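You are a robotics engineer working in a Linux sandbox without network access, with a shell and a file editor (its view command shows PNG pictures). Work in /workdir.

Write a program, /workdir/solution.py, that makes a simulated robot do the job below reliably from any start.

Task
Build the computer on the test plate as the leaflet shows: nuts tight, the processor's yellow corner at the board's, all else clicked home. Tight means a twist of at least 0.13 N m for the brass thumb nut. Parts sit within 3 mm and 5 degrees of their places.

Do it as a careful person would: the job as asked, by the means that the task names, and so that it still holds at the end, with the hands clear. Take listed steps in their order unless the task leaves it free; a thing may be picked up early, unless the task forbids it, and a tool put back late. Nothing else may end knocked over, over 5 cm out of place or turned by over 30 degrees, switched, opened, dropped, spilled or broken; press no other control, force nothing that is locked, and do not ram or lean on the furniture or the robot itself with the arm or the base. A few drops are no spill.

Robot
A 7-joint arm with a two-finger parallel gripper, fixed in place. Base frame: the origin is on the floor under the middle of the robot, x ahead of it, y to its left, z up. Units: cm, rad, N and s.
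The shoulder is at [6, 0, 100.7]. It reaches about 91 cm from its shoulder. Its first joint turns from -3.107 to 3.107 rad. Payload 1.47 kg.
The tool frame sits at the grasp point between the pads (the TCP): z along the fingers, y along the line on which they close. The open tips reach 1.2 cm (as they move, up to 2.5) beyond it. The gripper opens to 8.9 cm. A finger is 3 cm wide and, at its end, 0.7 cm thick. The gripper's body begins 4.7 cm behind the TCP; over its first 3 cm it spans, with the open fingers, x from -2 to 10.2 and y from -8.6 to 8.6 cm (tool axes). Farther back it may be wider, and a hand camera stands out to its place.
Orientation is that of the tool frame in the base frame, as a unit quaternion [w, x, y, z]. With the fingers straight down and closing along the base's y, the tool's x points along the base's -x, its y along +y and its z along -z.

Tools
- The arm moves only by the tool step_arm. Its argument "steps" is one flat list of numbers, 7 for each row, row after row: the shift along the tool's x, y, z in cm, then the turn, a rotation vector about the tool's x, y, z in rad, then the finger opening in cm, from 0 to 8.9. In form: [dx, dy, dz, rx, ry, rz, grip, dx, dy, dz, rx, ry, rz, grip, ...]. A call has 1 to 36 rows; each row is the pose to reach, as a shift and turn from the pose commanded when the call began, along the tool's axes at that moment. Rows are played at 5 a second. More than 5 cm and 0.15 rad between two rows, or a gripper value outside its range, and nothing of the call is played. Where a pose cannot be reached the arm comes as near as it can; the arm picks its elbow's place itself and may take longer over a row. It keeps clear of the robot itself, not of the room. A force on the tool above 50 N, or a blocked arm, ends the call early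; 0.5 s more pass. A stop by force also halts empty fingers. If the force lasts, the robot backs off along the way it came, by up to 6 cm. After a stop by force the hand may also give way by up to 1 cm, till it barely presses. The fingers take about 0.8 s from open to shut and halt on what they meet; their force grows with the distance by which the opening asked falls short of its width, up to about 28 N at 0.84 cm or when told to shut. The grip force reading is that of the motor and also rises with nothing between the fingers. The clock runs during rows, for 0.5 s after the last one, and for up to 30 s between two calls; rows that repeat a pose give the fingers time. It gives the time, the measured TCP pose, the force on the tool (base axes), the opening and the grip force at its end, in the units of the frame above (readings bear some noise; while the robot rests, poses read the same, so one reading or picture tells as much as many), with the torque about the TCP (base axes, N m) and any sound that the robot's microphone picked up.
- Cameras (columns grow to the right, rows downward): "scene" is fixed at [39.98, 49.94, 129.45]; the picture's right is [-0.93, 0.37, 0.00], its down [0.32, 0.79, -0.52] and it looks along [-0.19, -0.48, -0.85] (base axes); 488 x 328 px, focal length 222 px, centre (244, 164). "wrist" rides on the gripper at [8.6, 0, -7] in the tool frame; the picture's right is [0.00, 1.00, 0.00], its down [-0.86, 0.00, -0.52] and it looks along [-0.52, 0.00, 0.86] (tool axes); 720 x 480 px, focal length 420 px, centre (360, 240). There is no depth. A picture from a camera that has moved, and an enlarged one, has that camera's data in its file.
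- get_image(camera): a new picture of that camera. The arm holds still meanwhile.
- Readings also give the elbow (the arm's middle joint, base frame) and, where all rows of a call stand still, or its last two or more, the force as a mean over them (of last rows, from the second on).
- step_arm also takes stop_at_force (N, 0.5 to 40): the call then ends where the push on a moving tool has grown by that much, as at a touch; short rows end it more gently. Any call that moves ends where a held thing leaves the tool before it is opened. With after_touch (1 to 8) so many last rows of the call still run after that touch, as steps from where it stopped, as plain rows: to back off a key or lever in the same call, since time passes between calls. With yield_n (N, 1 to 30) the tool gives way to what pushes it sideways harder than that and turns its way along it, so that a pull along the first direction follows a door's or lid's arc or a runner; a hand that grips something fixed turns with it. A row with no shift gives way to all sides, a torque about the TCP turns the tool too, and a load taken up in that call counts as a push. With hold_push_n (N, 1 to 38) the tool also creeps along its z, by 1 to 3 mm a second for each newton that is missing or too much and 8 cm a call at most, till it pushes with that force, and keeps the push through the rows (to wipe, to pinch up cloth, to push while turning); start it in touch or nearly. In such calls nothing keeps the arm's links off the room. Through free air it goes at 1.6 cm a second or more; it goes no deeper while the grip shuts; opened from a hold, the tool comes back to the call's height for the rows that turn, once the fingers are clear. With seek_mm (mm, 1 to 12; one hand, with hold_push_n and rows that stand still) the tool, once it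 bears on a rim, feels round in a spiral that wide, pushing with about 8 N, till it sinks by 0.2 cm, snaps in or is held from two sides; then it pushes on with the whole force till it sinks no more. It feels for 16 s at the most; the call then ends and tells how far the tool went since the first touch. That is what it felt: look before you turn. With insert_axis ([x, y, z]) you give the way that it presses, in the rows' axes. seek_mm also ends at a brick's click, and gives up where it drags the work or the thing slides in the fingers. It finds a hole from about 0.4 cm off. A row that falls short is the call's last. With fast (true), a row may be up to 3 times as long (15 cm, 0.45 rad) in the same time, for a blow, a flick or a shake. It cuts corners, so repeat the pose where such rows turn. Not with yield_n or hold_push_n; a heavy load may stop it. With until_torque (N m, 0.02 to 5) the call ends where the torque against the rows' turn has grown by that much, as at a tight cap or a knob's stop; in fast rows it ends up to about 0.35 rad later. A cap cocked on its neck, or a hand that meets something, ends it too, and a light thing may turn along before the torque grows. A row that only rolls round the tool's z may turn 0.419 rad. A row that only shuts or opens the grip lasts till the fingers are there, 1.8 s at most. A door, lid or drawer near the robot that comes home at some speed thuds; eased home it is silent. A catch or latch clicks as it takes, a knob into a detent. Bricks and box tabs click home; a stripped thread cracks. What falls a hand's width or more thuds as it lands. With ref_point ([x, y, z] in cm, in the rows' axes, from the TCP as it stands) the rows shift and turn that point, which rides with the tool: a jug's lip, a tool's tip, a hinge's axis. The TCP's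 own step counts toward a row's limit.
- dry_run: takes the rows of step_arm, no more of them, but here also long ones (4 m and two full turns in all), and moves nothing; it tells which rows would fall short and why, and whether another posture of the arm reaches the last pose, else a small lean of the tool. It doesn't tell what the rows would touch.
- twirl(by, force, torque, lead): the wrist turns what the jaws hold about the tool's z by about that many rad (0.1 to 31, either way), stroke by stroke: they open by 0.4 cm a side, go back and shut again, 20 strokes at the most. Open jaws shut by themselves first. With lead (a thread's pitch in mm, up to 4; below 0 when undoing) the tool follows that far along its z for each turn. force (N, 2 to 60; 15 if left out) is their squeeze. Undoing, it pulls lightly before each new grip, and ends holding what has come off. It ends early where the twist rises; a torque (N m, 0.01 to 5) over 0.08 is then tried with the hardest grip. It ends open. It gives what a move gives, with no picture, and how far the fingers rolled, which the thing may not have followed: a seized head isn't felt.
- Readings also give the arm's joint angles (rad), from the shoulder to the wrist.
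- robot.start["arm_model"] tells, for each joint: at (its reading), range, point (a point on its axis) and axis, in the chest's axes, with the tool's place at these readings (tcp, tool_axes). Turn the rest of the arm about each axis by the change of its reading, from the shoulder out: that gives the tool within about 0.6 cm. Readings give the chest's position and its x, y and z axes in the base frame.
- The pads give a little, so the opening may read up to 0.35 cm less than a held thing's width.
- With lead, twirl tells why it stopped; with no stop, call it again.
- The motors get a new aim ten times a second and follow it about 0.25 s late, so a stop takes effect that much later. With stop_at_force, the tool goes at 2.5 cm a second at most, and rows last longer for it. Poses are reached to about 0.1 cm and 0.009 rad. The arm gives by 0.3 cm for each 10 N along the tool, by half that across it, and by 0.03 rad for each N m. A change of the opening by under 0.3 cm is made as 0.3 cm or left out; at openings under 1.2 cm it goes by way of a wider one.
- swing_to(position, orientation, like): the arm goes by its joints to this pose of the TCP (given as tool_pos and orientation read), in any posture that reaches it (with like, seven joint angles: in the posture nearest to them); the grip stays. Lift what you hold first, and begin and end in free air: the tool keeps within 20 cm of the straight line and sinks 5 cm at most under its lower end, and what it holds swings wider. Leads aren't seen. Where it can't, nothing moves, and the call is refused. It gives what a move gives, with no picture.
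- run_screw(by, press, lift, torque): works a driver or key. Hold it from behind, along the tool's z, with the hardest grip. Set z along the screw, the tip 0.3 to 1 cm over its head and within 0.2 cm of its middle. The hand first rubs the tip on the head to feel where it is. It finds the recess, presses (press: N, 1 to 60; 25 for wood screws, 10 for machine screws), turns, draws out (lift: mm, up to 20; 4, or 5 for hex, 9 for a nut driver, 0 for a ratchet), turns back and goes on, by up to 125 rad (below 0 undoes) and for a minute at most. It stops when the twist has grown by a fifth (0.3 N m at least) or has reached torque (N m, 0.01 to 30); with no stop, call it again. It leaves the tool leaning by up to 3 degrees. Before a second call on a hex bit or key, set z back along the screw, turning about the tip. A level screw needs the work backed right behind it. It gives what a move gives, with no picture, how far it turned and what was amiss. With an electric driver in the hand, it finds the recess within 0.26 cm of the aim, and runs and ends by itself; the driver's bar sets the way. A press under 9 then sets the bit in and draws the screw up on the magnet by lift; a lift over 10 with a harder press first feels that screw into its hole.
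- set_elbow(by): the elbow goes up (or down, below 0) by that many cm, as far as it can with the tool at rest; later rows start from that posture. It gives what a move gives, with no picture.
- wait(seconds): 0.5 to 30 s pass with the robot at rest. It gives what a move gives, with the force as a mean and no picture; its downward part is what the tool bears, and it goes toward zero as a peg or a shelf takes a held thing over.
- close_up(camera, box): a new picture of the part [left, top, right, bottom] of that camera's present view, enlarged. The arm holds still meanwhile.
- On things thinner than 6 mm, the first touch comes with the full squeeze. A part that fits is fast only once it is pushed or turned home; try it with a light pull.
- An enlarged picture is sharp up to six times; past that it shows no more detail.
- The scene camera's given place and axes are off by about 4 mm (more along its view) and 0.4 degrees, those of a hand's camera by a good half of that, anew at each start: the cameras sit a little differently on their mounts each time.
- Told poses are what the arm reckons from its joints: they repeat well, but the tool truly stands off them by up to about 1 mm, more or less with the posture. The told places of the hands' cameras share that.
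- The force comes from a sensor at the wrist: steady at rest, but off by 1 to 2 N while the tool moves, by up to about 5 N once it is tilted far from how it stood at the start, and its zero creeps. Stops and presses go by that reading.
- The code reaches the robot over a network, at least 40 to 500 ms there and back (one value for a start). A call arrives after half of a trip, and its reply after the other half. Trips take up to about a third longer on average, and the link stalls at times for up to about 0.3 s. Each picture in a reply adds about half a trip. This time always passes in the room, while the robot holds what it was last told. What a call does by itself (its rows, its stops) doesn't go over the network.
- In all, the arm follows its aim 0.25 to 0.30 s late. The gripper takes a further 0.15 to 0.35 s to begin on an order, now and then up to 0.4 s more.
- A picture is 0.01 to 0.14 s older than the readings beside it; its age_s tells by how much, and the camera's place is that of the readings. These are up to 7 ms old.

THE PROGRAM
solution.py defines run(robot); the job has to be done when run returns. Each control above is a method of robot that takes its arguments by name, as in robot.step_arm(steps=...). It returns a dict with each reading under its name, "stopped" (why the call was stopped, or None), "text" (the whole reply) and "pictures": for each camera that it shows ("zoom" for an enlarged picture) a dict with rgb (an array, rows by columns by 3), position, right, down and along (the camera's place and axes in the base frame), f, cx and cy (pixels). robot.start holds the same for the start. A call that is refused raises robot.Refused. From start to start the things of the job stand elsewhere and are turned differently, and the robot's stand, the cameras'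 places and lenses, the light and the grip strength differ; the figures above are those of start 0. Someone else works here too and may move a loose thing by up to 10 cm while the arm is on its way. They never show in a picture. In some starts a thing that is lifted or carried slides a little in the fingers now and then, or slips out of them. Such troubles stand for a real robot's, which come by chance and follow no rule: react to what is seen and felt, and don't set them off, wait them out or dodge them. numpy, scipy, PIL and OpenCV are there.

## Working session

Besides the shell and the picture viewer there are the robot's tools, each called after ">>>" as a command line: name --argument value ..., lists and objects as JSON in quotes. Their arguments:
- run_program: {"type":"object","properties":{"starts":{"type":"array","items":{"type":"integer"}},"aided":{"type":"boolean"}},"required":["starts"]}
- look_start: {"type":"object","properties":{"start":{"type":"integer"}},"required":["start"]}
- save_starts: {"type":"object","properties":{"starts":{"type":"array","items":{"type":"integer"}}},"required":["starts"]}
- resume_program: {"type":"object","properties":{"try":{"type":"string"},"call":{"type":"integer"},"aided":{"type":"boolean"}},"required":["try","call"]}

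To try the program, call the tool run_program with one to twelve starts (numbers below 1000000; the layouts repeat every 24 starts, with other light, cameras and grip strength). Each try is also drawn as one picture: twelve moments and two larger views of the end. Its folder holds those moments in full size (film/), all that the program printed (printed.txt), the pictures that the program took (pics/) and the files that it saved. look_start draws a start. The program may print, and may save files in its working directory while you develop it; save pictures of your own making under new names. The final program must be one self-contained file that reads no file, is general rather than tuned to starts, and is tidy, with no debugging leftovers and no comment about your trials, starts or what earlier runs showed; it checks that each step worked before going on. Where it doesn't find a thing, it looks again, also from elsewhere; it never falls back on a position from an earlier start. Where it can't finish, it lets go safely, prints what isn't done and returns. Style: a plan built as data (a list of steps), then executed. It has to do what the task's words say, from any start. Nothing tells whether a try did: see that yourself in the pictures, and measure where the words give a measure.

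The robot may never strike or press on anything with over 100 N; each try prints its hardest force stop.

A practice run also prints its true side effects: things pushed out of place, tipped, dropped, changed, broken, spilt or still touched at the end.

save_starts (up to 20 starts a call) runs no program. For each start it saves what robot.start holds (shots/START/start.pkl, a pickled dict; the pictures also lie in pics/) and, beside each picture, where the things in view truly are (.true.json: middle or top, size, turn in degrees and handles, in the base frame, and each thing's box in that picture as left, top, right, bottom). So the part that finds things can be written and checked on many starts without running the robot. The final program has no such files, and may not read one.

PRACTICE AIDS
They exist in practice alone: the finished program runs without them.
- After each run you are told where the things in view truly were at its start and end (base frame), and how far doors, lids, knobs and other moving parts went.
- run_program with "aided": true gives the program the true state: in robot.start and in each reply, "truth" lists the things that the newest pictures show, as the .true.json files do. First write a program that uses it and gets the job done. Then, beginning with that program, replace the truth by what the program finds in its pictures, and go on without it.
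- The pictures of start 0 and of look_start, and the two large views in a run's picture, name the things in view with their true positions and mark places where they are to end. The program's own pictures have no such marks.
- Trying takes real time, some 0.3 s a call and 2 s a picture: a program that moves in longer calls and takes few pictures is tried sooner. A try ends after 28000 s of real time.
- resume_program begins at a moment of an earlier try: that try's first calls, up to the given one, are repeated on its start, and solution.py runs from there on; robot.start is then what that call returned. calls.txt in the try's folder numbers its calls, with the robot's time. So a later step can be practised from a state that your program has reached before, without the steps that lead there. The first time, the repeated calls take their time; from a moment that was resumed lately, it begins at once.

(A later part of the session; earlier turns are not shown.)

```bash
cd /workdir/dev; cat src/30_vision*
```

```text
# ------------------------------------------------------------------ the hand

PAD = 1.45  # half the width of a finger
CAMERA = pose((8.53, 0, -7.03), np.array([[0, 1, 0], [-0.8558, 0, -0.5173], [-0.5173, 0, 0.8558]]).T)


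def tip_reach(gap):
    """How far beyond the TCP the fingertips are at this opening."""
    return np.interp(gap, [0, 1.2, 2, 3, 4, 5.5, 7, 8.9], [2.42, 2.51, 2.51, 2.47, 2.38, 2.18, 1.83, 1.19])


def finger_blocks(gap, opened=None):
    """The blocks that the fingers fill, or sweep between two openings, in the tool's frame."""
    tip, outer = tip_reach(gap), (opened or gap) / 2
    sections = [(PAD, 0.73, 0, 1.85), (PAD, 1.3, 1.85, 3.9), (1.1, 2.2, 3.9, 5.5), (1.1, 3.6, 5.5, 7.2)]
    return [((-half, side * gap / 2, tip - end), (half, side * (outer + thickness), tip - start))
            for half, thickness, start, end in sections for side in (-1, 1)]


# ------------------------------------------------------------------ vision

# How firmly a pose is known before a fit: cm along, then rad about, three axes.
LYING = (2, 2, 0.02, 0.002, 0.002, 0.3)
LEANING = (2, 2, 0.4, 0.15, 0.15, 0.3)
FREE_HEIGHT = (2, 2, 3, 0.002, 0.002, 0.3)


class View:
    """One wrist picture. All views share the error of the camera's mount."""

    def __init__(self, picture, tcp, gap, mount):
        axes = Rotation.from_matrix(np.transpose([picture["right"], picture["down"], picture["along"]])).as_matrix()
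        self.tool = pose(tcp, axes @ CAMERA[:3, :3].T)
        self.told, self.mount = self.tool @ CAMERA, mount
        self.f, self.middle = picture["f"], np.array([picture["cx"], picture["cy"]]) - 0.5
        self.rgb = picture["rgb"]
        self.smooth, self.layers = cv2.GaussianBlur(self.rgb.astype(np.float32), (0, 0), 0.7), {}
        self.clear = np.pad(np.ones(np.subtract(self.rgb.shape[:2], 8), np.uint8), 4)
        for block in finger_blocks(gap):
            outline = cv2.convexHull(self.project(place(self.tool, corners(*block)))[0].astype(np.int32))
            cv2.fillConvexPoly(self.clear, outline, 0)
            cv2.polylines(self.clear, [outline], True, 0, 8)

    @property
    def camera(self):
        return self.told @ self.mount

    def project(self, points):
        local = place(inverse(self.camera), points)
        depth = np.maximum(local[..., 2], 0.5)
        return self.f * local[..., :2] / depth[..., None] + self.middle, depth

    def on_level(self, pixel, level):
        camera = self.camera
        ray = camera[:3, :3] @ np.r_[(pixel - self.middle) / self.f, 1]
        return camera[:3, 3] + ray * (level - camera[2, 3]) / min(ray[2], -0.05)

    def index(self, pixels):
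        """Row and column of the nearest pixels; the picture's border is never clear."""
        rounded = np.clip(np.rint(pixels), 0, np.subtract(self.clear.shape[::-1], 1)).astype(int)
        return rounded[..., 1], rounded[..., 0]

    def channels(self, blur):
        """The channels that cues refer to, blurred by about so many pixels."""
        blur = 0.7 * 2 ** max(0, round(np.log2(blur / 0.7)))
        if blur not in self.layers:
            red, green, blue = cv2.split(cv2.GaussianBlur(self.rgb.astype(np.float32), (0, 0), blur))
            total = red + green + blue + 30
            hues = [2 * (red - green) / total, 2 * (2 * green - red - blue) / total,
                    1.5 * (red + green - 2 * blue) / total]
            self.layers[blur] = cv2.merge([0.45 * np.log(total), *hues, -np.hypot(hues[1], hues[2])])
        return self.layers[blur]

    def outline(self, shape, frame, others=None, limit=None):
        """The shape's outline from here: points, pixels, inward normals in the picture, cues."""
        eye = self.camera[:3, 3]
        edges = shape.edges
        sight = place(inverse(frame), eye) - edges[:, :3]
        keep = ((edges[:, 6:9] * sight).sum(1) > 0) != ((edges[:, 9:12] * sight).sum(1) > 0)
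        edges, sight = edges[keep], sight[keep]
        if limit and len(edges) > limit:
            chosen = np.linspace(0, len(edges) - 1, limit).astype(int)
            edges, sight = edges[chosen], sight[chosen]
        across = unit(np.cross(edges[:, 3:6], sight))
        across *= np.sign((across * edges[:, 12:15]).sum(1, keepdims=True))
        points = place(frame, edges[:, :3] + edges[:, 20:] * (edges[:, 12:15] - across))
        pixels = self.project(points)[0]
        along = unit(self.project(points + 0.01 * edges[:, 3:6] @ frame[:3, :3].T)[0] - pixels)
        normals = along[:, ::-1] * (1, -1)
        inner = self.project(points + 0.01 * across @ frame[:3, :3].T)[0] - pixels
        normals *= np.sign((inner * normals).sum(1, keepdims=True))
        seen = np.ones(len(points), bool)
        if others is not None:
            seen = (self.clear[self.index(pixels)] > 0) & ~hidden(points, eye, shape.cores, frame)
            for other in others:
                seen[seen] = ~hidden(points[seen], eye, other.shape.hulls, other.pose)
        return points[seen], pixels[seen], normals[seen], edges[seen, 15:20]

    def match(self, thing, others, reach):
        """Looks for each outline point's edge within reach: first by its cue, then finely by colour."""
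        points, pixels, normals, cues = self.outline(thing.shape, thing.pose, others)
        if len(points) == 0:
            return points, pixels, normals, np.zeros(0)
        span = max(3, int(reach * self.f / np.median(self.project(points)[1])))
        steps = np.arange(-span - 4, span + 5)
        probes = [((pixels + aside * normals[:, ::-1] * (1, -1))[:, None] + steps[:, None] * normals[:, None])
                  .astype(np.float32) for aside in (-1.5, 0, 1.5)]
        cue_slopes, colour_slopes = (
            np.gradient(np.mean([cv2.remap(layer, probe, None, cv2.INTER_LINEAR, borderMode=cv2.BORDER_REPLICATE)
                                 for probe in probes], axis=0), axis=1) for layer in (self.channels(0.7), self.smooth))
        slopes = np.einsum("nsc,nc->ns", cue_slopes, cues)
        best = 4 + (slopes * np.exp(-0.5 * (steps / span) ** 2))[:, 4:-4].argmax(axis=1)
        each = np.arange(len(best))
        found = (slopes[each, best] > 0.018) & (abs(steps[best]) < span)
        around = colour_slopes[each[:, None], best[:, None] + np.arange(-3, 4)]
        slopes = np.einsum("nsc,nc->ns", around, around[:, 2:5].sum(axis=1))
        top = 1 + slopes[:, 1:-1].argmax(axis=1)
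        before, peak, after = (slopes[each, top + k] for k in (-1, 0, 1))
        share = np.clip(0.5 * (before - after) / np.minimum(before - 2 * peak + after, -1e-9), -0.5, 0.5)
        return points, pixels, normals, np.where(found, steps[best] + top - 3 + share, np.nan)

    def blobs(self, mark, level):
        """Points at this height where the picture has a patch of about the mark's colour and size."""
        scale = self.f / (self.camera[2, 3] - level)
        shrink = max(1.0, mark.width * scale / 8)
        layer = self.channels(0.7) @ mark.cue.astype(np.float32)
        layer = cv2.resize(np.where(self.clear, layer, np.percentile(layer, 25)), None, fx=1 / shrink, fy=1 / shrink,
                           interpolation=cv2.INTER_AREA)
        width = mark.width * scale / shrink
        contrast = cv2.GaussianBlur(layer, (0, 0), width / 6) - cv2.GaussianBlur(layer, (0, 0), width * 1.2)
        found = []
        for threshold in (0.4, 0.2, 0.1):
            patches = (contrast > threshold) & (layer > mark.least)
            _, _, stats, centres = cv2.connectedComponentsWithStats(patches.astype(np.uint8))
            for area, centre in zip(stats[1:, 4] * (shrink / scale) ** 2, (centres[1:] + 0.5) * shrink - 0.5):
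                point = self.on_level(centre, level)
                if (0.3 < area / mark.area < 2.5 and self.clear[self.index(centre)]
                        and all(np.linalg.norm(point - other) > mark.width / 3 for other in found)):
                    found.append(point)
        return found


def hidden(points, eye, blocks, frame):
    """Which points these blocks, given by their limits in a frame, hide from the eye."""
    back = inverse(frame)
    local = place(back, points)[:, None, None]
    ray = place(back, eye) - local
    crossings = (np.array(blocks) - local) / np.where(abs(ray) < 1e-9, 1e-9, ray)
    enter, leave = crossings.min(axis=2).max(axis=2), crossings.max(axis=2).min(axis=2)
    return ((leave > np.maximum(enter, 0.002)) & (enter < 1)).any(axis=1)


def search(shape, frame, views, span, swing, step):
    """Slides and turns a pose about the vertical to where its outline has the most contrast.

    Gives the score, from -1 to 1, and the pose."""
    pivot = place(frame, shape.mark.centre)
    line = np.arange(-round(span / step), round(span / step) + 1) * step
    shifts = np.array([(x, y, 0) for x in line for y in line])
    if shape.symmetry > 1 and abs(frame[2, 2]) > 0.9:
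        swing = 0 if shape.symmetry == ROUND else min(swing, np.pi / shape.symmetry)
    best = (-1.0, frame)
    for yaw in swing * (2 * spaced(2 * swing * shape.radius, step) - 1):
        trial = turned(frame, Z * yaw, pivot)
        total, count, most = 0, 0, 1
        for view in views:
            _, pixels, normals, cues = view.outline(shape, trial, limit=160)
            middle, depth = view.project(pivot)
            probe = max(1.5, 0.8 * step * view.f / depth)
            layer = view.channels(probe / 2.5)
            moved = pixels + (view.project(pivot + shifts)[0] - middle)[:, None]
            inner, outer = view.index(moved + probe * normals), view.index(moved - probe * normals)
            seen = view.clear[inner] & view.clear[outer]
            contrast = np.einsum("snc,nc->sn", layer[inner] - layer[outer], cues)
            total = total + (np.clip(contrast / 0.25, -1, 1) * seen).sum(axis=1)
            count, most = count + seen.sum(axis=1), max(most, len(pixels))
        scores = total / np.maximum(count, 0.6 * most)
        if scores.max() > best[0]:
            best = (scores.max(), pose(shifts[scores.argmax()]) @ trial)
    return best


def fit(things, views, doubts, reach, others=(), axes=np.eye(3), calibrate=False):
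    """Refines the things' poses, and if asked the camera's mount, on the edges in the views.

    Gives for each thing the share of its outline in sight that lies on an edge."""
    size = 6 * len(things) + 6
    frame = np.kron(np.eye(2), axes)
    prior = np.zeros((size, size))
    for k, doubt in enumerate(doubts):
        prior[6 * k:6 * k + 6, 6 * k:6 * k + 6] = frame @ np.diag(np.power(doubt, -2.0)) @ frame.T
    prior[-6:, -6:] = np.diag((np.array([0.2, 0.2, 0.4, 0.004, 0.004, 0.004]) * (calibrate or 1e-5)) ** -2.0)
    moved = np.zeros(size)
    for reach in reach * np.array([1, 0.7, 0.5, 0.3, 0.2, 0.1]):
        rows, errors, weights, scales, shares = [], [], [], [], []
        for k, thing in enumerate(things):
            near = [other for other in {*things, *others} - {thing}
                    if np.linalg.norm(other.centre - thing.centre) < other.shape.radius + thing.shape.radius + 3]
            fitting, in_sight = 0, 0
            for view in views:
                points, pixels, normals, offsets = view.match(thing, near, reach)
                in_sight += len(points)
                good = np.isfinite(offsets)
                points, pixels, normals, offsets = points[good], pixels[good], normals[good], offsets[good]
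                camera, pixel_size = view.camera, view.project(points)[1] / view.f
                fitting += (abs(offsets) < np.maximum(1.2, 0.06 / pixel_size)).sum()
                local = np.c_[normals, -(normals * (pixels - view.middle)).sum(axis=1) / view.f]
                slope = local @ camera[:3, :3].T
                row = np.zeros((len(points), size))
                row[:, 6 * k:6 * k + 6] = np.c_[slope, np.cross(points - thing.centre, slope)]
                row[:, -6:] = -np.c_[local, np.cross(place(inverse(camera), points), local)]
                noise = np.maximum(0.025, 0.6 * pixel_size)
                rows.append(row)
                errors.append(offsets * pixel_size)
                weights.append(min(1, 20 / max(len(points), 1)) / noise ** 2)
                scales.append(np.maximum(noise * 1.3, reach / 2))
            shares.append(fitting / max(in_sight, 12))
        rows, errors, weights, scales = map(np.concatenate, (rows, errors, weights, scales))
        step = np.zeros(size)
        for _ in range(4):
            robust = weights / (1 + ((errors - rows @ step) / scales) ** 2) ** 2
            step = np.linalg.solve(rows.T @ (rows * robust[:, None]) + prior, rows.T @ (errors * robust) - prior @ moved)
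        moved += step
        frames = [pose(change[:3]) @ turned(thing.pose, change[3:], thing.centre)
                  for thing, change in zip(things, step.reshape(-1, 6))]
        for thing, frame in zip(things, frames):
            thing.pose = frame
        if calibrate:
            views[0].mount[:] = views[0].mount @ pose(step[-6:-3]) @ spin(step[-3:])
    return shares


def coarse_step(shape):
    return np.clip(shape.radius / 14, 0.2, 1.0)


def track(thing, views, span, swing, doubt=LYING, others=()):
    """Finds a thing near where it is thought to be. Gives how well it fits there, up to 1."""
    step = coarse_step(thing.shape)
    frame = search(thing.shape, thing.pose, views, span, swing, step)[1]
    score, thing.pose = search(thing.shape, frame, views, step, 1.5 * step / thing.shape.radius, step / 2.5)
    share = fit([thing], views, [doubt], max(step / 2, 0.2), others)[0]
    return (score + share) / 2


def detect(shape, views, levels, others=(), doubt=LYING):
    """All places where the views may show this shape, best first, as (quality, thing).

    levels(point) are the heights of what a thing there might lie on; levels() is a typical one."""
    step, guesses = coarse_step(shape), []
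    for view, up in product(views, shape.rests):
        rest = shape.resting(up)
        mark = place(rest, shape.mark.centre)
        for blob in view.blobs(shape.mark, levels()[0] + mark[2]):
            for level in levels(blob):
                point = view.on_level(view.project(blob)[0], level + mark[2])
                guesses.append(search(shape, pose(point - mark) @ rest, [view], 4 * step, np.pi, step))
    found, tried = [], []
    for score, frame in sorted(guesses, key=lambda guess: -guess[0]):
        if score < 0.2 or len(tried) == 16:
            break
        if any(apart(frame, twin)[0] < 0.6 and apart(frame, twin)[1] < 0.4 for twin in tried):
            continue
        thing = Thing("", shape, frame)
        found.append((track(thing, views, 2 * step, 0.1, doubt, others), thing))
        tried.append(thing.pose)
    distinct = []
    for quality, thing in sorted(found, key=lambda hit: -hit[0]):
        if all(np.linalg.norm(thing.centre - other.centre) > shape.mark.width for _, other in distinct):
            distinct.append((quality, thing))
    return distinct
```

```bash
cd /workdir/dev; cat src/40_arm* src/50_planning*
```

```text
# ------------------------------------------------------------------ the arm

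SHOULDER = np.array([6, 0, 100.7])
UPPER_ARM, FOREARM, REACH = 29.77, 35.96, 64.8
WRIST, CRANK = 24.68, 7.6             # from the TCP back along the tool's axis, and from there aside to the wrist
GIVE_ALONG, GIVE_ACROSS = 0.03, 0.015  # cm for each newton


class Trouble(Exception):
    """Something did not go as planned."""


def hand(heading, tilt=0.0):
    """The fingers down and the camera toward the heading; then the fingers tilted that way."""
    return at(yaw=heading) @ spin(-Y * tilt) @ spin(X * np.pi)


def bearing(points):
    offsets = np.asarray(points) - SHOULDER
    return np.arctan2(offsets[..., 1], offsets[..., 0])


def stretch(tools):
    """How far the arm has to stretch for these tool poses."""
    axes = tools[..., :3, 2]
    wrists = tools[..., :3, 3] - WRIST * axes - SHOULDER
    along = (wrists * axes).sum(axis=-1)
    return np.hypot(np.linalg.norm(wrists - along[..., None] * axes, axis=-1) - CRANK, along)


def to_polar(tools):
    """Radius, bearing, height, lean (two components) and roll of tool poses, seen from the shoulder."""
    x, z, position = tools[..., :3, 0], tools[..., :3, 2], tools[..., :3, 3]
    turn = bearing(position)
    level_x = x + x[..., 2:] / (1 - z[..., 2:] + 1e-9) * (z - Z)
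    lean, toward = np.arccos(np.clip(-z[..., 2], -1, 1)), np.arctan2(z[..., 1], z[..., 0]) - turn
    return np.stack([np.linalg.norm((position - SHOULDER)[..., :2], axis=-1), turn, position[..., 2],
                     lean * np.sin(toward), -lean * np.cos(toward),
                     wrap(np.arctan2(level_x[..., 1], level_x[..., 0]) - turn)], axis=-1)


def from_polar(rows):
    radius, turn, height, lean_x, lean_y, roll = np.transpose(rows)
    tools = np.tile(np.eye(4), (len(rows), 1, 1))
    turns = [np.outer(turn, Z), np.outer(lean_x, X) + np.outer(lean_y, Y), np.outer(roll, Z), X * np.pi]
    first, second, third, last = (Rotation.from_rotvec(vectors).as_matrix() for vectors in turns)
    tools[:, :3, :3] = first @ second @ third @ last
    tools[:, :3, 3] = np.c_[SHOULDER[0] + radius * np.cos(turn), radius * np.sin(turn), height]
    return tools


def strain(tools):
    """How awkward these tool poses are for the arm; infinite where it cannot take them."""
    lean_x, lean_y, roll = np.moveaxis(to_polar(tools), -1, 0)[3:]
    lean, reach = np.hypot(lean_x, lean_y), stretch(tools)
    cost = (0.15 * np.maximum(reach - 61, 0) ** 2 + 0.1 * np.maximum(26 - reach, 0) ** 2
            + 0.1 * roll ** 2 + 4 * lean ** 2 + 10 * lean_x ** 2)
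    return np.where((19 < reach) & (reach < REACH) & (lean < 1.05) & (abs(roll) < 2.8 - 0.6 * lean), cost, np.inf)


def posture(tool):
    """Joint angles close to those that reach a tool pose with the elbow straight over the arm."""
    _, turn, _, _, lean_y, roll = to_polar(tool)
    x, y, z = tool[:3, 3] - WRIST * tool[:3, 2] - SHOULDER
    out, up = np.hypot(x, y) - CRANK * np.cos(lean_y), z + CRANK * np.sin(lean_y)
    bend = np.arccos(min(1, (out ** 2 + up ** 2 - UPPER_ARM ** 2 - FOREARM ** 2) / (2 * UPPER_ARM * FOREARM)))
    shoulder = np.arctan2(out, up) - np.arctan2(FOREARM * np.sin(bend), UPPER_ARM + FOREARM * np.cos(bend)) - 0.18
    elbow, heading = bend + 0.39, np.arctan2(y, x)
    return [heading, shoulder, 0, elbow, 0, np.pi - shoulder - elbow + lean_y, heading - turn - roll]


def pulled_in(tool):
    """The tool pose, moved toward the shoulder until it is in easy reach."""
    while stretch(tool) > REACH - 0.7:
        tool = pose(0.3 * unit((SHOULDER - tool[:3, 3]) * (1, 1, 0))) @ tool
    return tool


class Arm:
    """The robot's controls, in terms of tool poses."""

    def __init__(self, robot):
        self.robot, self.snaps = robot, 0
        self.read(robot.start, np.eye(4))
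        self.grip = min(self.gap, 8.9)

    def read(self, reply, aim):
        """Takes the readings, and the pose commanded as far as they bear it out."""
        self.pose = pose(reply["tool_pos"], Rotation.from_quat(np.roll(reply["orientation"], -1)).as_matrix())
        self.gap, self.joints, self.stopped = reply["finger_gap"], reply["joint angles"], reply.get("stopped")
        self.force = np.array(reply.get("mean force", reply["ft_force"]))
        self.torque = np.array(reply["wrist_torque"])
        self.snaps += sum(line.count("snap") + line.count("click")
                          for line in reply.get("text", "").splitlines() if line.startswith("heard"))
        distance, angle = apart(aim, self.pose)
        self.aim = aim if distance < 0.15 and angle < 0.012 and not self.stopped else self.pose

    @property
    def askew(self):
        """Whether the elbow or the wrist has drifted out of the arm's upright plane."""
        return abs(self.joints[2]) > 0.6 or abs(self.joints[4]) > 1

    @property
    def polar(self):
        row = to_polar(self.aim)
        row[5] = wrap(row[5] + self.joints[6]) - self.joints[6]
        return row

    def play(self, tools, **options):
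        """Goes through these tool poses, one a row, unless something stops the arm."""
        for first in range(0, len(tools), 30):
            rows = tools[first:first + 30]
            steps = [np.r_[shift[:3, 3], turn_of(shift), self.grip] for shift in inverse(self.aim) @ rows]
            self.read(self.robot.step_arm(steps=np.ravel(steps).tolist(), **options), rows[-1])
            if not self.stopped and apart(self.pose, rows[-1])[0] > 1.5:
                self.stopped = "it fell short"
            if self.stopped:
                return

    def must_arrive(self):
        if self.stopped:
            raise Trouble(f"the arm was stopped on its way: {self.stopped}")

    def follow(self, path, pace):
        """Moves along rows of polar coordinates, at so many cm a row, easing in and out."""
        tools = from_polar(path)
        lengths = [max(distance / pace, angle / min(0.13, pace / 25))
                   for distance, angle in map(apart, tools[:-1], tools[1:])]
        progress = np.cumsum([0, *lengths])
        if progress[-1] > 0.01:
            speeds = np.ones(int(progress[-1]) + 3)
            speeds[[0, -1]], speeds[[1, -2]] = 0.3, 0.7
            marks = np.cumsum(speeds) / speeds.sum() * progress[-1]
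            self.play(from_polar(np.transpose([np.interp(marks, progress, column) for column in path.T])))
            self.must_arrive()

    def swing(self, tool):
        """Goes to a pose by the joints, which brings the elbow back over the arm; tells whether it could."""
        try:
            self.read(self.robot.swing_to(
                position=tool[:3, 3].tolist(), like=posture(tool),
                orientation=np.roll(Rotation.from_matrix(tool[:3, :3]).as_quat(), 1).tolist()), tool)
        except self.robot.Refused as refusal:
            trace('REFUSED', refusal)
            return False
        self.must_arrive()
        return True

    def line(self, goal, pace):
        """Poses on the straight way to a pose near by."""
        distance, angle = apart(self.aim, goal)
        start, turn = self.aim, turn_of(goal @ inverse(self.aim))
        return [pose(share * (goal - start)[:3, 3]) @ turned(start, share * turn, start[:3, 3])
                for share in [*spaced(max(distance / pace, angle / 0.08), 1)[1:], 1]]

    def glide(self, goal, pace=1.0):
        self.play(self.line(goal, pace))
        self.must_arrive()

    def probe(self, shift, force, pace=0.15):
        """Moves by this shift at the most; tells whether a push of this force stopped it."""
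        self.play(self.line(pose(shift) @ self.aim, pace), stop_at_force=force)
        return bool(self.stopped)

    def rest(self, rows=2, **options):
        self.play([self.aim] * rows, **options)

        if opening != self.grip:
            self.grip = opening
            self.rest()

# ------------------------------------------------------------------ planning

MAP_ORIGIN, MAP_CELLS, MAP_SCALE = np.array([-10, -100]), (2000, 1300), 10
TILTS = np.radians([0, 4, 8, 12, 16, 20, 25, 30, 35, 40, 45, 50, 55, -5, -10, -20, -30, -35, -40])
POLAR_SCALE, SWING = (1, 55, 1, 20, 20, 12), 10  # cm for each polar unit; the length from which the arm swings
HANDLING = 5  # the cost of putting a part down once more to grasp it anew

# The tool's pose in the part's frame, the part's width there, the opening to come with,
# how far down the part the fingers reach, and a cost.
Grasp = namedtuple("Grasp", "frame width opened depth cost")
# A grasp, the part's poses before and after, whether that is its goal, and how far it can be turned there.
Move = namedtuple("Move", "grasp source target final stroke")


def cells(points):
    """Columns and rows of these points in the maps of the bench."""
    return np.clip(np.rint((points[..., :2] - MAP_ORIGIN) * MAP_SCALE), 0, np.subtract(MAP_CELLS[::-1], 1)).astype(np.int32)


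def read_map(layer, points):
    index = cells(np.asarray(points))
    return layer[index[..., 1], index[..., 0]]


def widened(layer, margin):
    size = 2 * round(margin * MAP_SCALE) + 1
    return cv2.dilate(layer, cv2.getStructuringElement(cv2.MORPH_ELLIPSE, (size, size)))


def skin(low, high, spacing):
    """A grid of points over the faces of a block."""
    shares = np.array(list(product(*(spaced(length, spacing) for length in np.subtract(high, low)))))
    return low + shares[(shares % 1 == 0).any(axis=1)] * np.subtract(high, low)


@lru_cache(None)
def hand_points(gap, opened):
    """Points on the fingertips, and on the rest of the hand, in the tool's frame."""
    blocks = finger_blocks(gap, opened)
    body = [((-2, -8.6, -7.7), (2, 8.6, -4.7)), ((2, -5, -10), (10.2, 5, -4.7)), ((-4.5, -4.5, -20), (4.5, 4.5, -9))]
    return (np.vstack([skin(*block, 0.3 if k < 2 else 0.7) for k, block in enumerate(blocks[:4])]),
            np.vstack([skin(*block, 1.3 if k < 6 else 3) for k, block in enumerate(blocks[4:] + body)]))


def lowest_point(tool, gap):
    """The middle of the fingertips' lowest edge or face, from the TCP, in the base's axes."""
    side = -np.sign(tool[2, 0]) * min(1, abs(tool[2, 0]) / 0.15)
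    point = tool[:3, :3] @ (PAD * side, 0, tip_reach(gap))
    return point - Z * PAD * abs(tool[2, 0]) * (1 - abs(side))


class Terrain:
    """How high things stand on the bench: those of the job, and whatever else is there."""

    def __init__(self, things, level, clutter):
        known = np.full(MAP_CELLS, level, np.float32)
        solids = [place(thing.pose, solid) for thing in things for solid in thing.shape.solids]
        for solid in sorted(solids, key=lambda points: points[:, 2].max()):
            cv2.fillConvexPoly(known, cv2.convexHull(cells(solid)), float(solid[:, 2].max()))
        self.fine, self.fat, self.clutter = widened(known, 0.1), widened(known, 0.6), level + clutter
        self.level, self.cruise = level, np.maximum(np.maximum(self.fat, level + 2), widened(self.clutter, 0.6))
        self.wide = cv2.dilate(self.cruise, np.ones((4 * MAP_SCALE, 4 * MAP_SCALE), np.uint8))

    @staticmethod
    def clearance(layer, tools, points):
        moved = points @ tools[:, :3, :3].transpose(0, 2, 1) + tools[:, None, :3, 3]
        return (moved[..., 2] - read_map(layer, moved)).min(axis=1)

    def cost(self, tools, gap, opened):
        """How awkward and how cramped these poses are, as ends of a move straight down."""
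        cost = np.maximum(strain(tools), strain(pose(2 * Z) @ tools))
        usable = np.isfinite(cost)
        tips, body = hand_points(gap, opened)
        tools = tools[usable]
        tight, roomy, body_room = (self.clearance(layer, tools, points) for layer, points in
                                   [(self.fine, tips), (self.fat, tips), (self.fat, body)])
        unknown = np.minimum(self.clearance(self.clutter, tools, tips), self.clearance(self.clutter, tools, body) - 1.5)
        cost[usable] += np.where((tight < -0.03) | (body_room < 0.2), np.inf,
                                 20 * np.clip(0.1 - roomy, 0, 0.1) + 2 * np.maximum(1.5 - body_room, 0) ** 2
                                 + 5 * np.maximum(-0.03 - unknown, 0))
        return cost

    def best(self, tools, gap, preference=0):
        """The least costly of these tool poses."""
        cost = self.cost(np.array(tools), gap, gap) + preference
        if not np.isfinite(cost.min()):
            raise Trouble("there is no way to bring the hand there")
        return tools[cost.argmin()]

    def route(self, start, goal, points, least, swung):
        """A way between two polar poses for these points of the hand: up and in, across, out and down."""
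        options = []
        for height, radius, upright in product((0, 7, 8.5, 10, 12, 15, 19, 24, 30), (np.inf, 66, 58, 50, 42), (1, 0.4, 0)):
            def leaving(end):
                top = max(end[2], self.level + max(height, least))
                return [end, np.r_[end[:2], end[2] + upright * (top - end[2]), end[3:]],
                        np.r_[min(end[0], radius), end[1], top, 0 if swung else end[3], end[4:]]]

            stations = np.array(leaving(start) + leaving(goal)[::-1])
            options.append((stations, np.linalg.norm(np.diff(stations, axis=0) * POLAR_SCALE, axis=1)))
        best = (np.inf, None)
        for stations, lengths in sorted(options, key=lambda option: option[1].sum()):
            if lengths.sum() >= best[0]:
                break
            legs = [a + spaced(length + 0.01, 1.5)[:, None] * (b - a) for a, b, length in zip(stations, stations[1:], lengths)]
            way, cost = [np.vstack(legs[:2]), legs[2], np.vstack(legs[3:])], lengths.sum()
            for rows, layer in zip(way, (self.cruise, self.wide if swung else self.cruise, self.cruise)):
                tools = from_polar(rows)
                cost += (3 * (np.maximum(2.5 - self.clearance(layer, tools, points), 0) ** 2).sum()
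                         + 100 * np.maximum(stretch(tools) - REACH + 0.2, 0).sum() + 20 * np.isinf(strain(tools)).sum())
            best = min(best, (cost, way), key=lambda option: option[0])
        return best[1]


@lru_cache(None)
def grasps_of(shape):
    """Every way to pinch one of the shape's holds from above, with the fingers tilted or not."""
    pad = np.array([(x, 0, -z) for x in np.linspace(-PAD, PAD, 30) for z in np.linspace(0, 2, 21)])
    cores, grasps = np.array(shape.cores), []
    for hold, up, side, tilt, lift in product(shape.holds, shape.rests, (1, -1), TILTS, (0, 0.15, 0.4)):
        closing, block = side * np.eye(3)[hold.axis], corners(hold.low, hold.high)
        top, width = (block @ up).max(), np.ptp(block @ closing)
        depth = min(np.ptp(block @ up), 2) - lift
        if closing @ up or depth < 0.25 or (lift > 0.2 and depth < 0.7):
            continue
        forward = np.cross(up, closing)
        frame = pose(axes=np.array([forward, closing, -up]).T) @ spin(Y * tilt)
        points = place(frame, pad + Z * tip_reach(width))
        lowest = (points @ up).min()
        contact = points[points @ up <= lowest + depth].mean(axis=0)
        for shift in hold.shifts:
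            offset = block.mean(axis=0) + shift * forward - contact
            grasp = pose(offset + up * (top - depth - lowest - offset @ up)) @ frame
            opened = max(width + 1, 1.8)
            fingers = place(grasp, hand_points(width + 0.05, opened)[0])[:, None, None]
            if not (np.sign(fingers - cores).sum(axis=2) == 0).all(axis=-1).any():
                grasps.append(Grasp(grasp, width, opened, depth, hold.cost + 3 * lift / depth + 0.3 * abs(shift)))
    return grasps


def grasp_costs(shape, frames, terrain):
    """The cost of each of the shape's grasps (columns) with the part at each of these poses (rows)."""
    return np.transpose([terrain.cost(np.array(frames) @ grasp.frame, grasp.width, grasp.opened) + grasp.cost / 2
                         for grasp in grasps_of(shape)])


def strokes(table):
    """From the costs of grasps all round a nut: the cost and the angle of the best clockwise stroke from each."""
    worst = np.maximum.accumulate([np.roll(table, steps, axis=0) for steps in range(ROUND - 3)])
    costs = worst[1:] + 24 / np.arange(1, len(worst))[:, None, None]
    return costs.min(axis=0), (costs.argmin(axis=0) + 1) * 2 * np.pi / ROUND


def plan_move(part, goal, stops, terrain, failed):
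    """The first move of the cheapest way to bring a part to its goal, by way of stops if need be.

    Grasps like those that have failed are shunned."""
    frames = np.array([part.shape.variants(frame) for frame in (part.pose, goal, *stops)])
    eased = np.concatenate([frames[:1], pose(0.15 * Z) @ frames[1:]])
    table = grasp_costs(part.shape, eased.reshape(-1, 4, 4), terrain).reshape(*frames.shape[:2], -1)
    grasps = np.array([grasp.frame for grasp in grasps_of(part.shape)])
    table[1] += 6 * (1 - grasps[:, 2, 2] ** 2)
    for grasp in failed:
        table += 0.5 * ((grasps[:, :3, :3] * grasp.frame[:3, :3]).sum(axis=(1, 2)) > 2.99)
    angles = np.zeros(table.shape)
    if part.shape is NUT:
        table[1], angles[1] = strokes(table[1])
    costs = table.min(axis=1)
    moves = (costs[:, None] + costs).min(axis=2) + HANDLING
    ahead = np.where(np.arange(len(frames)) == 1, 0, np.inf)
    for _ in range(3):
        ahead = np.minimum(ahead, (moves + ahead).min(axis=1))
    there = 1 + (moves[0] + ahead)[1:].argmin()
    if not np.isfinite(moves[0, there] + ahead[there]):
        raise Trouble(f"there is no way to bring the {part.name} to its place")
    choice = (costs[0] + costs[there]).argmin()
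    trace('plan', part.name, 'to', there - 1, 'cost', costs[0, choice], costs[there, choice], 'ahead', ahead[there], 'direct', moves[0, 1] - HANDLING)
    source, target = table[[0, there], :, choice].argmin(axis=1)
    return Move(grasps_of(part.shape)[choice], frames[0, source], frames[there, target], there == 1,
                angles[there, target, choice])
```

```bash
cd /workdir/dev; cat src/60_bench*
```

```text
# ------------------------------------------------------------------ the bench

# Camera stations for a look over the whole bench: bearing in degrees, height, tilt of the hand.
SURVEY = ([(turn, 129, 0.71) for turn in (58, 34, 10, -14, -38)] + [(turn, 117, 0.35) for turn in (-30, -7, 16, 39)])
LOOSE_PARTS = {**{f"{which} nut": NUT for which in ("first", "second", "third", "fourth")},
               "heat sink": SINK, "fan": FAN, "power module": MODULE}
KNOWN = (0.15, 0.15, 0.05, 0.002, 0.002, 0.01)  # doubt about a thing that has been seen from close by
SEEN = 0.42  # the least quality of fit at which a thing counts as seen


class Bench:
    """What is known of the things on the bench, and the moves and looks that rest on it."""

    def __init__(self, arm):
        self.arm, self.things, self.fallen, self.mount = arm, {}, set(), np.eye(4)
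        self.level = 74.0  # a bench's usual height, until it has been touched
        self.clutter = np.zeros(MAP_CELLS, np.float32)  # the height of what is not part of the job
        self.ground = np.ones(MAP_CELLS, bool)          # where a small part could lie

    def terrain(self, left_out=None):
        standing = [thing for thing in self.things.values()
                    if thing is not left_out and thing.host is not self.arm and thing.name not in self.fallen]
        return Terrain(standing, self.level, self.clutter)

    def held(self):
        return [thing for thing in self.things.values() if thing.host is self.arm]

    def travel(self, tool, grip=None):
        """Moves the hand, with what it holds, through free air."""
        arm = self.arm
        tips, body = hand_points(round(arm.gap, 1), round(max(arm.gap, grip or 0), 1))
        load = [place(thing.offset, skin(solid.min(axis=0), solid.max(axis=0), 1.5))
                for thing in self.held() for solid in thing.shape.solids[:4]]
        start, goal, askew, pace = arm.polar, to_polar(tool), arm.askew, 2 if load else 3.5
        swung = askew or np.linalg.norm(((goal - start) * POLAR_SCALE)[[0, 1, 5]]) > SWING
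        up, across, down = self.terrain().route(start, goal, np.vstack([tips[::7], body[::2], *load]), 19 * askew, swung)
        arm.grip = arm.grip if grip is None else grip
        if swung:
            arm.follow(up, pace)
            swung = (askew or not arm.askew) and arm.swing(from_polar(across)[-1])
            arm.follow(down if swung else np.vstack([across, down]), pace)
        else:
            arm.follow(np.vstack([up, across, down]), pace)
        arm.rest(1)
        if np.linalg.norm(arm.pose[:3, 3] - tool[:3, 3]) > 1:
            raise Trouble("the arm did not get to where it was sent")

    def view(self):
        arm = self.arm
        return View(arm.robot.get_image(camera="wrist")["pictures"]["wrist"], arm.pose[:3, 3], arm.gap, self.mount)

    def look_at(self, point, distance=22, roll=0.0):
        """Takes a picture of a point from above, where the shut fingers do not hide it."""
        tools, preference = [], []
        for tilt, extra in product((0.15, 0.35, 0.55, 0.75, 0.9), np.arange(-6, 7) * 0.4):
            frame = hand(bearing(point) + roll + extra, tilt)
            tools.append(pose(point - place(frame @ CAMERA, distance * unit(Z - 0.15 * Y))) @ frame)
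            preference.append(3 * extra ** 2 + 25 * (tilt - 0.55) ** 2)
        self.travel(self.terrain().best(tools, 0, preference), grip=0)
        return self.view()

    def survey(self):
        views = []
        for turn, height, tilt in SURVEY:
            frame = hand(np.radians(turn), tilt)
            station = SHOULDER * (1, 1, 0) + place(at(yaw=np.radians(turn)), (42, 0, height))
            self.travel(pose(station - place(frame, CAMERA[:3, 3])) @ frame, grip=0)
            views.append(self.view())
        return views

    def come_over(self, point, height, frames=None):
        """Brings the tips of the shut fingers to this height over a point."""
        frames = frames or [hand(heading, tilt) for heading in np.arange(16) * np.pi / 8 for tilt in TILTS[:11]]
        tools = [pose(point + 0.3 * Z - lowest_point(frame, 0)) @ frame for frame in frames]
        tool = pose((height - 0.3) * Z) @ (self.terrain().best(tools, 0) if len(tools) > 1 else tools[0])
        self.travel(pulled_in(pose(1.5 * Z) @ tool), grip=0)
        self.arm.glide(tool)

    def feel(self, point, doubt, frames=None):
        """Touches a point from above; gives by how much it lies higher than was thought."""
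        self.come_over(point, doubt, frames)
        if not self.arm.probe(-2 * doubt * Z, 2.5, pace=0.12):
            raise Trouble("the fingers touched nothing")
        self.arm.rest()
        error = self.arm.pose[2, 3] + lowest_point(self.arm.pose, 0)[2] - point[2]
        self.arm.glide(pose(Z) @ self.arm.aim)
        trace('feel', error)
        return error

    def explore(self):
        """Finds everything, the bench's height, and how the camera truly sits on the hand."""
        views = self.survey()
        for name, shape in (("parts holder", STOCKED_HOLDER), ("test plate", PLATE), ("motherboard", BOARD)):
            views += self.pick_out({name: shape}, views)
        holder, plate, board = self.things.values()
        for name, (shape, pocket) in POCKETS.items():
            self.things[name] = Thing(name, shape, holder.pose @ pocket, holder)
        self.map_clutter(views)
        rise = self.feel(place(plate.pose, PLATE.feel), 2) + plate.pose[2, 3] - self.level
        self.level += rise
        for thing, height in ((holder, HOLDER_TOP), (plate, 0), (board, REST_LEVEL)):
            thing.pose = pose(Z * (self.level + height - thing.pose[2, 3])) @ thing.pose
        near = [self.look_at(place(holder.pose, (5, -3, 0)), distance, roll)
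                for distance, roll in ((24, -2.4), (30, -1.4), (20, 0), (30, 1.4), (24, 2.4))]
        for reach in (0.6, 0.3):
            fit([holder], near, [LYING], reach, calibrate=True)
        trace('mount', self.mount[:3, 3], turn_of(self.mount) * 1000, 'level', self.level)
        fit([plate, board], views, [LYING, LYING], 0.5)
        holder.shape = HOLDER
        self.pick_out(LOOSE_PARTS, views + near)
        self.map_clutter(views)
        show('survey', views[1], list(self.things.values()))
        show('near', views[6], [])

    def map_clutter(self, views):
        """Whatever hides the bench's own colour, and is no thing of the job, stands in the way."""
        plate, size = self.things["test plate"], MAP_CELLS[::-1]
        around = place(plate.pose, [(x, y, 0) for x in range(-13, 14) for y in (-12, 12)])
        samples = [(view.channels(1.4)[index], view.clear[index] > 0)
                   for view in views for index in [view.index(view.project(around)[0])]]
        colour = np.median(np.vstack([values[clear] for values, clear in samples]), axis=0)
        square = np.array([(x, y, self.level) for x in (30, 70) for y in (-20, 20)])
        bare, shown, pale, open_to_view = np.zeros((4, *MAP_CELLS), bool)
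        for view in views:
            free, layer = np.ones_like(view.clear), view.channels(1.4)
            for thing in self.things.values():
                for solid in thing.shape.solids:
                    outline = cv2.convexHull(view.project(place(thing.pose, solid))[0].astype(np.int32))
                    cv2.fillConvexPoly(free, outline, 0)
            free = view.clear * cv2.erode(free, np.ones((9, 9), np.uint8))
            alike = np.linalg.norm((layer - colour)[..., 1:4], axis=2) < 0.45 * np.linalg.norm(colour[1:4])
            warp = cv2.getPerspectiveTransform(np.float32(view.project(square)[0]), np.float32(cells(square)))
            for total, mask in ((bare, free * alike), (shown, view.clear), (open_to_view, free),
                                (pale, free * (layer[..., 0] > colour[0] + 0.08))):
                total |= cv2.warpPerspective(mask, warp, size, flags=cv2.INTER_NEAREST) > 0
        other = cv2.morphologyEx(np.uint8(open_to_view & ~bare), cv2.MORPH_OPEN, np.ones((8, 8), np.uint8))
        large = cv2.morphologyEx(other | ~shown, cv2.MORPH_OPEN, np.ones((75, 75), np.uint8))
        tall = large & (cv2.blur(np.float32(pale | ~shown), (80, 80)) > 0.4)
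        cv2.circle(tall, cells(SHOULDER).tolist(), 62 * MAP_SCALE, 0, -1)
        self.ground = large == 0
        self.clutter = np.maximum(np.float32(3.5) * other, 4 / MAP_SCALE * cv2.distanceTransform(tall, cv2.DIST_L2, 3))
        board = self.things["motherboard"]
        cv2.fillConvexPoly(self.clutter, cv2.convexHull(cells(place(board.pose, corners((-6, -6, 0), (6, 6, 0))))), 2.5)

    def supports(self, point=None):
        """The heights of what a small part might lie on at this point."""
        if point is None:
            return [self.level]
        heights = [self.level] if read_map(self.ground, point) else []
        for name in ("parts holder", "test plate", "motherboard"):
            slab = self.things[name].shape.solids[0]
            inside = (slab.max(axis=0) - abs(place(inverse(self.things[name].pose), point)))[:2].min()
            if inside > -2:
                heights = (heights if inside < 3 else []) + [place(self.things[name].pose, slab)[:, 2].max()]
        return heights

    def pick_out(self, wanted, views):
        """Finds the wanted things in the views, or in further ones, which it gives."""
        further = []
        for name, shape in wanted.items():
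            self.things.pop(name, None)
        for shape in dict.fromkeys(wanted.values()):
            names = [name for name in wanted if wanted[name] is shape]
            for attempt in range(3):
                for quality, thing in self.candidates(shape, views + further)[:len(names) + 2]:
                    if names and quality < SEEN + 0.2:
                        further.append(self.look_at(thing.centre, 22 + shape.radius, 0.5 * attempt))
                        quality = self.refit(thing, further[-1:], 1)
                    trace('candidate', names[:1], quality, thing.pose)
                    if names and quality > SEEN + 0.08:
                        thing.name = names.pop(0)
                        self.things[thing.name] = thing
                if not names:
                    break
                further += self.survey()
            else:
                raise Trouble(f"the {names[0]} was not found")
        return further

    def candidates(self, shape, views):
        """Where the views may show this shape, apart from the things already known."""
        known = list(self.things.values())
        levels = {PLATE: [0], STOCKED_HOLDER: [0], BOARD: [REST_LEVEL - 0.16]}.get(shape)
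        hits = detect(shape, views, self.supports if levels is None else lambda *_: np.add(self.level, levels),
                      known, self.doubt(shape))
        return [(quality, thing) for quality, thing in hits if quality > SEEN - 0.1
                and all(other.shape is not shape or apart(other.pose, thing.pose)[0] > 1.5 for other in known)]

    @staticmethod
    def doubt(shape):
        return LEANING if shape is MODULE else LYING

    def refit(self, thing, views, span, doubt=None):
        others = [other for other in self.things.values() if other is not thing]
        quality = track(thing, views, span, span / max(thing.shape.radius, 4), doubt or self.doubt(thing.shape), others)
        trace('refit', thing.name, quality)
        show('refit', views[-1], [thing], others)
        return quality

    def confirm(self, thing, view, doubt=KNOWN):
        """Refines a thing's pose if the view shows it about where it was thought to be."""
        before, others = thing.pose, [other for other in self.things.values() if other is not thing]
        share = fit([thing], [view], [doubt], 0.3, others)[0]
        trace('confirm', thing.name, share, (thing.pose - before)[:3, 3])
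        show('confirm', view, [thing], others)
        if share < 0.5:
            thing.pose = before
        return share >= 0.5

    def find(self, name):
        """Looks at a thing where it was last seen, and searches for it if it is not there."""
        thing = self.things[name]
        before, middle = thing.pose, place(thing.pose, thing.shape.outline.mean(axis=0))
        rolls = (-0.9, 0.9, 0) if thing.shape is MODULE else (0,)
        if name not in self.fallen:
            if self.refit(thing, [self.look_at(middle, 18 + thing.shape.radius, roll) for roll in rolls], 1.2) > SEEN:
                return thing
        thing.pose = before
        trace('LOST', name)
        self.pick_out({name: thing.shape}, [self.look_at(middle, 36, roll) for roll in (-0.8, 0.8)])
        self.fallen.discard(name)
        return self.things[name]

    def free_spots(self, near):
        """Two places in easy reach with bare bench around them."""
        terrain = self.terrain()
        free = self.ground & (self.clutter == 0) & (terrain.fat < self.level + 0.05)
        room = cv2.distanceTransform(np.uint8(free), cv2.DIST_L2, 3) / MAP_SCALE
        points = np.array([(x, y, self.level) for x in range(20, 80, 2) for y in range(-60, 60, 2)])
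        merit = (np.minimum(read_map(room, points), 7) - 0.12 * abs(np.linalg.norm(points[:, :2], axis=1) - 52)
                 - 0.03 * np.linalg.norm(points - near, axis=1) - 100 * (read_map(room, points) < 3.6))
        first = points[merit.argmax()]
        merit[np.linalg.norm(points - first, axis=1) < 10] -= 100
        return [spot for spot in (first, points[merit.argmax()]) if read_map(room, spot) >= 3.6]
```

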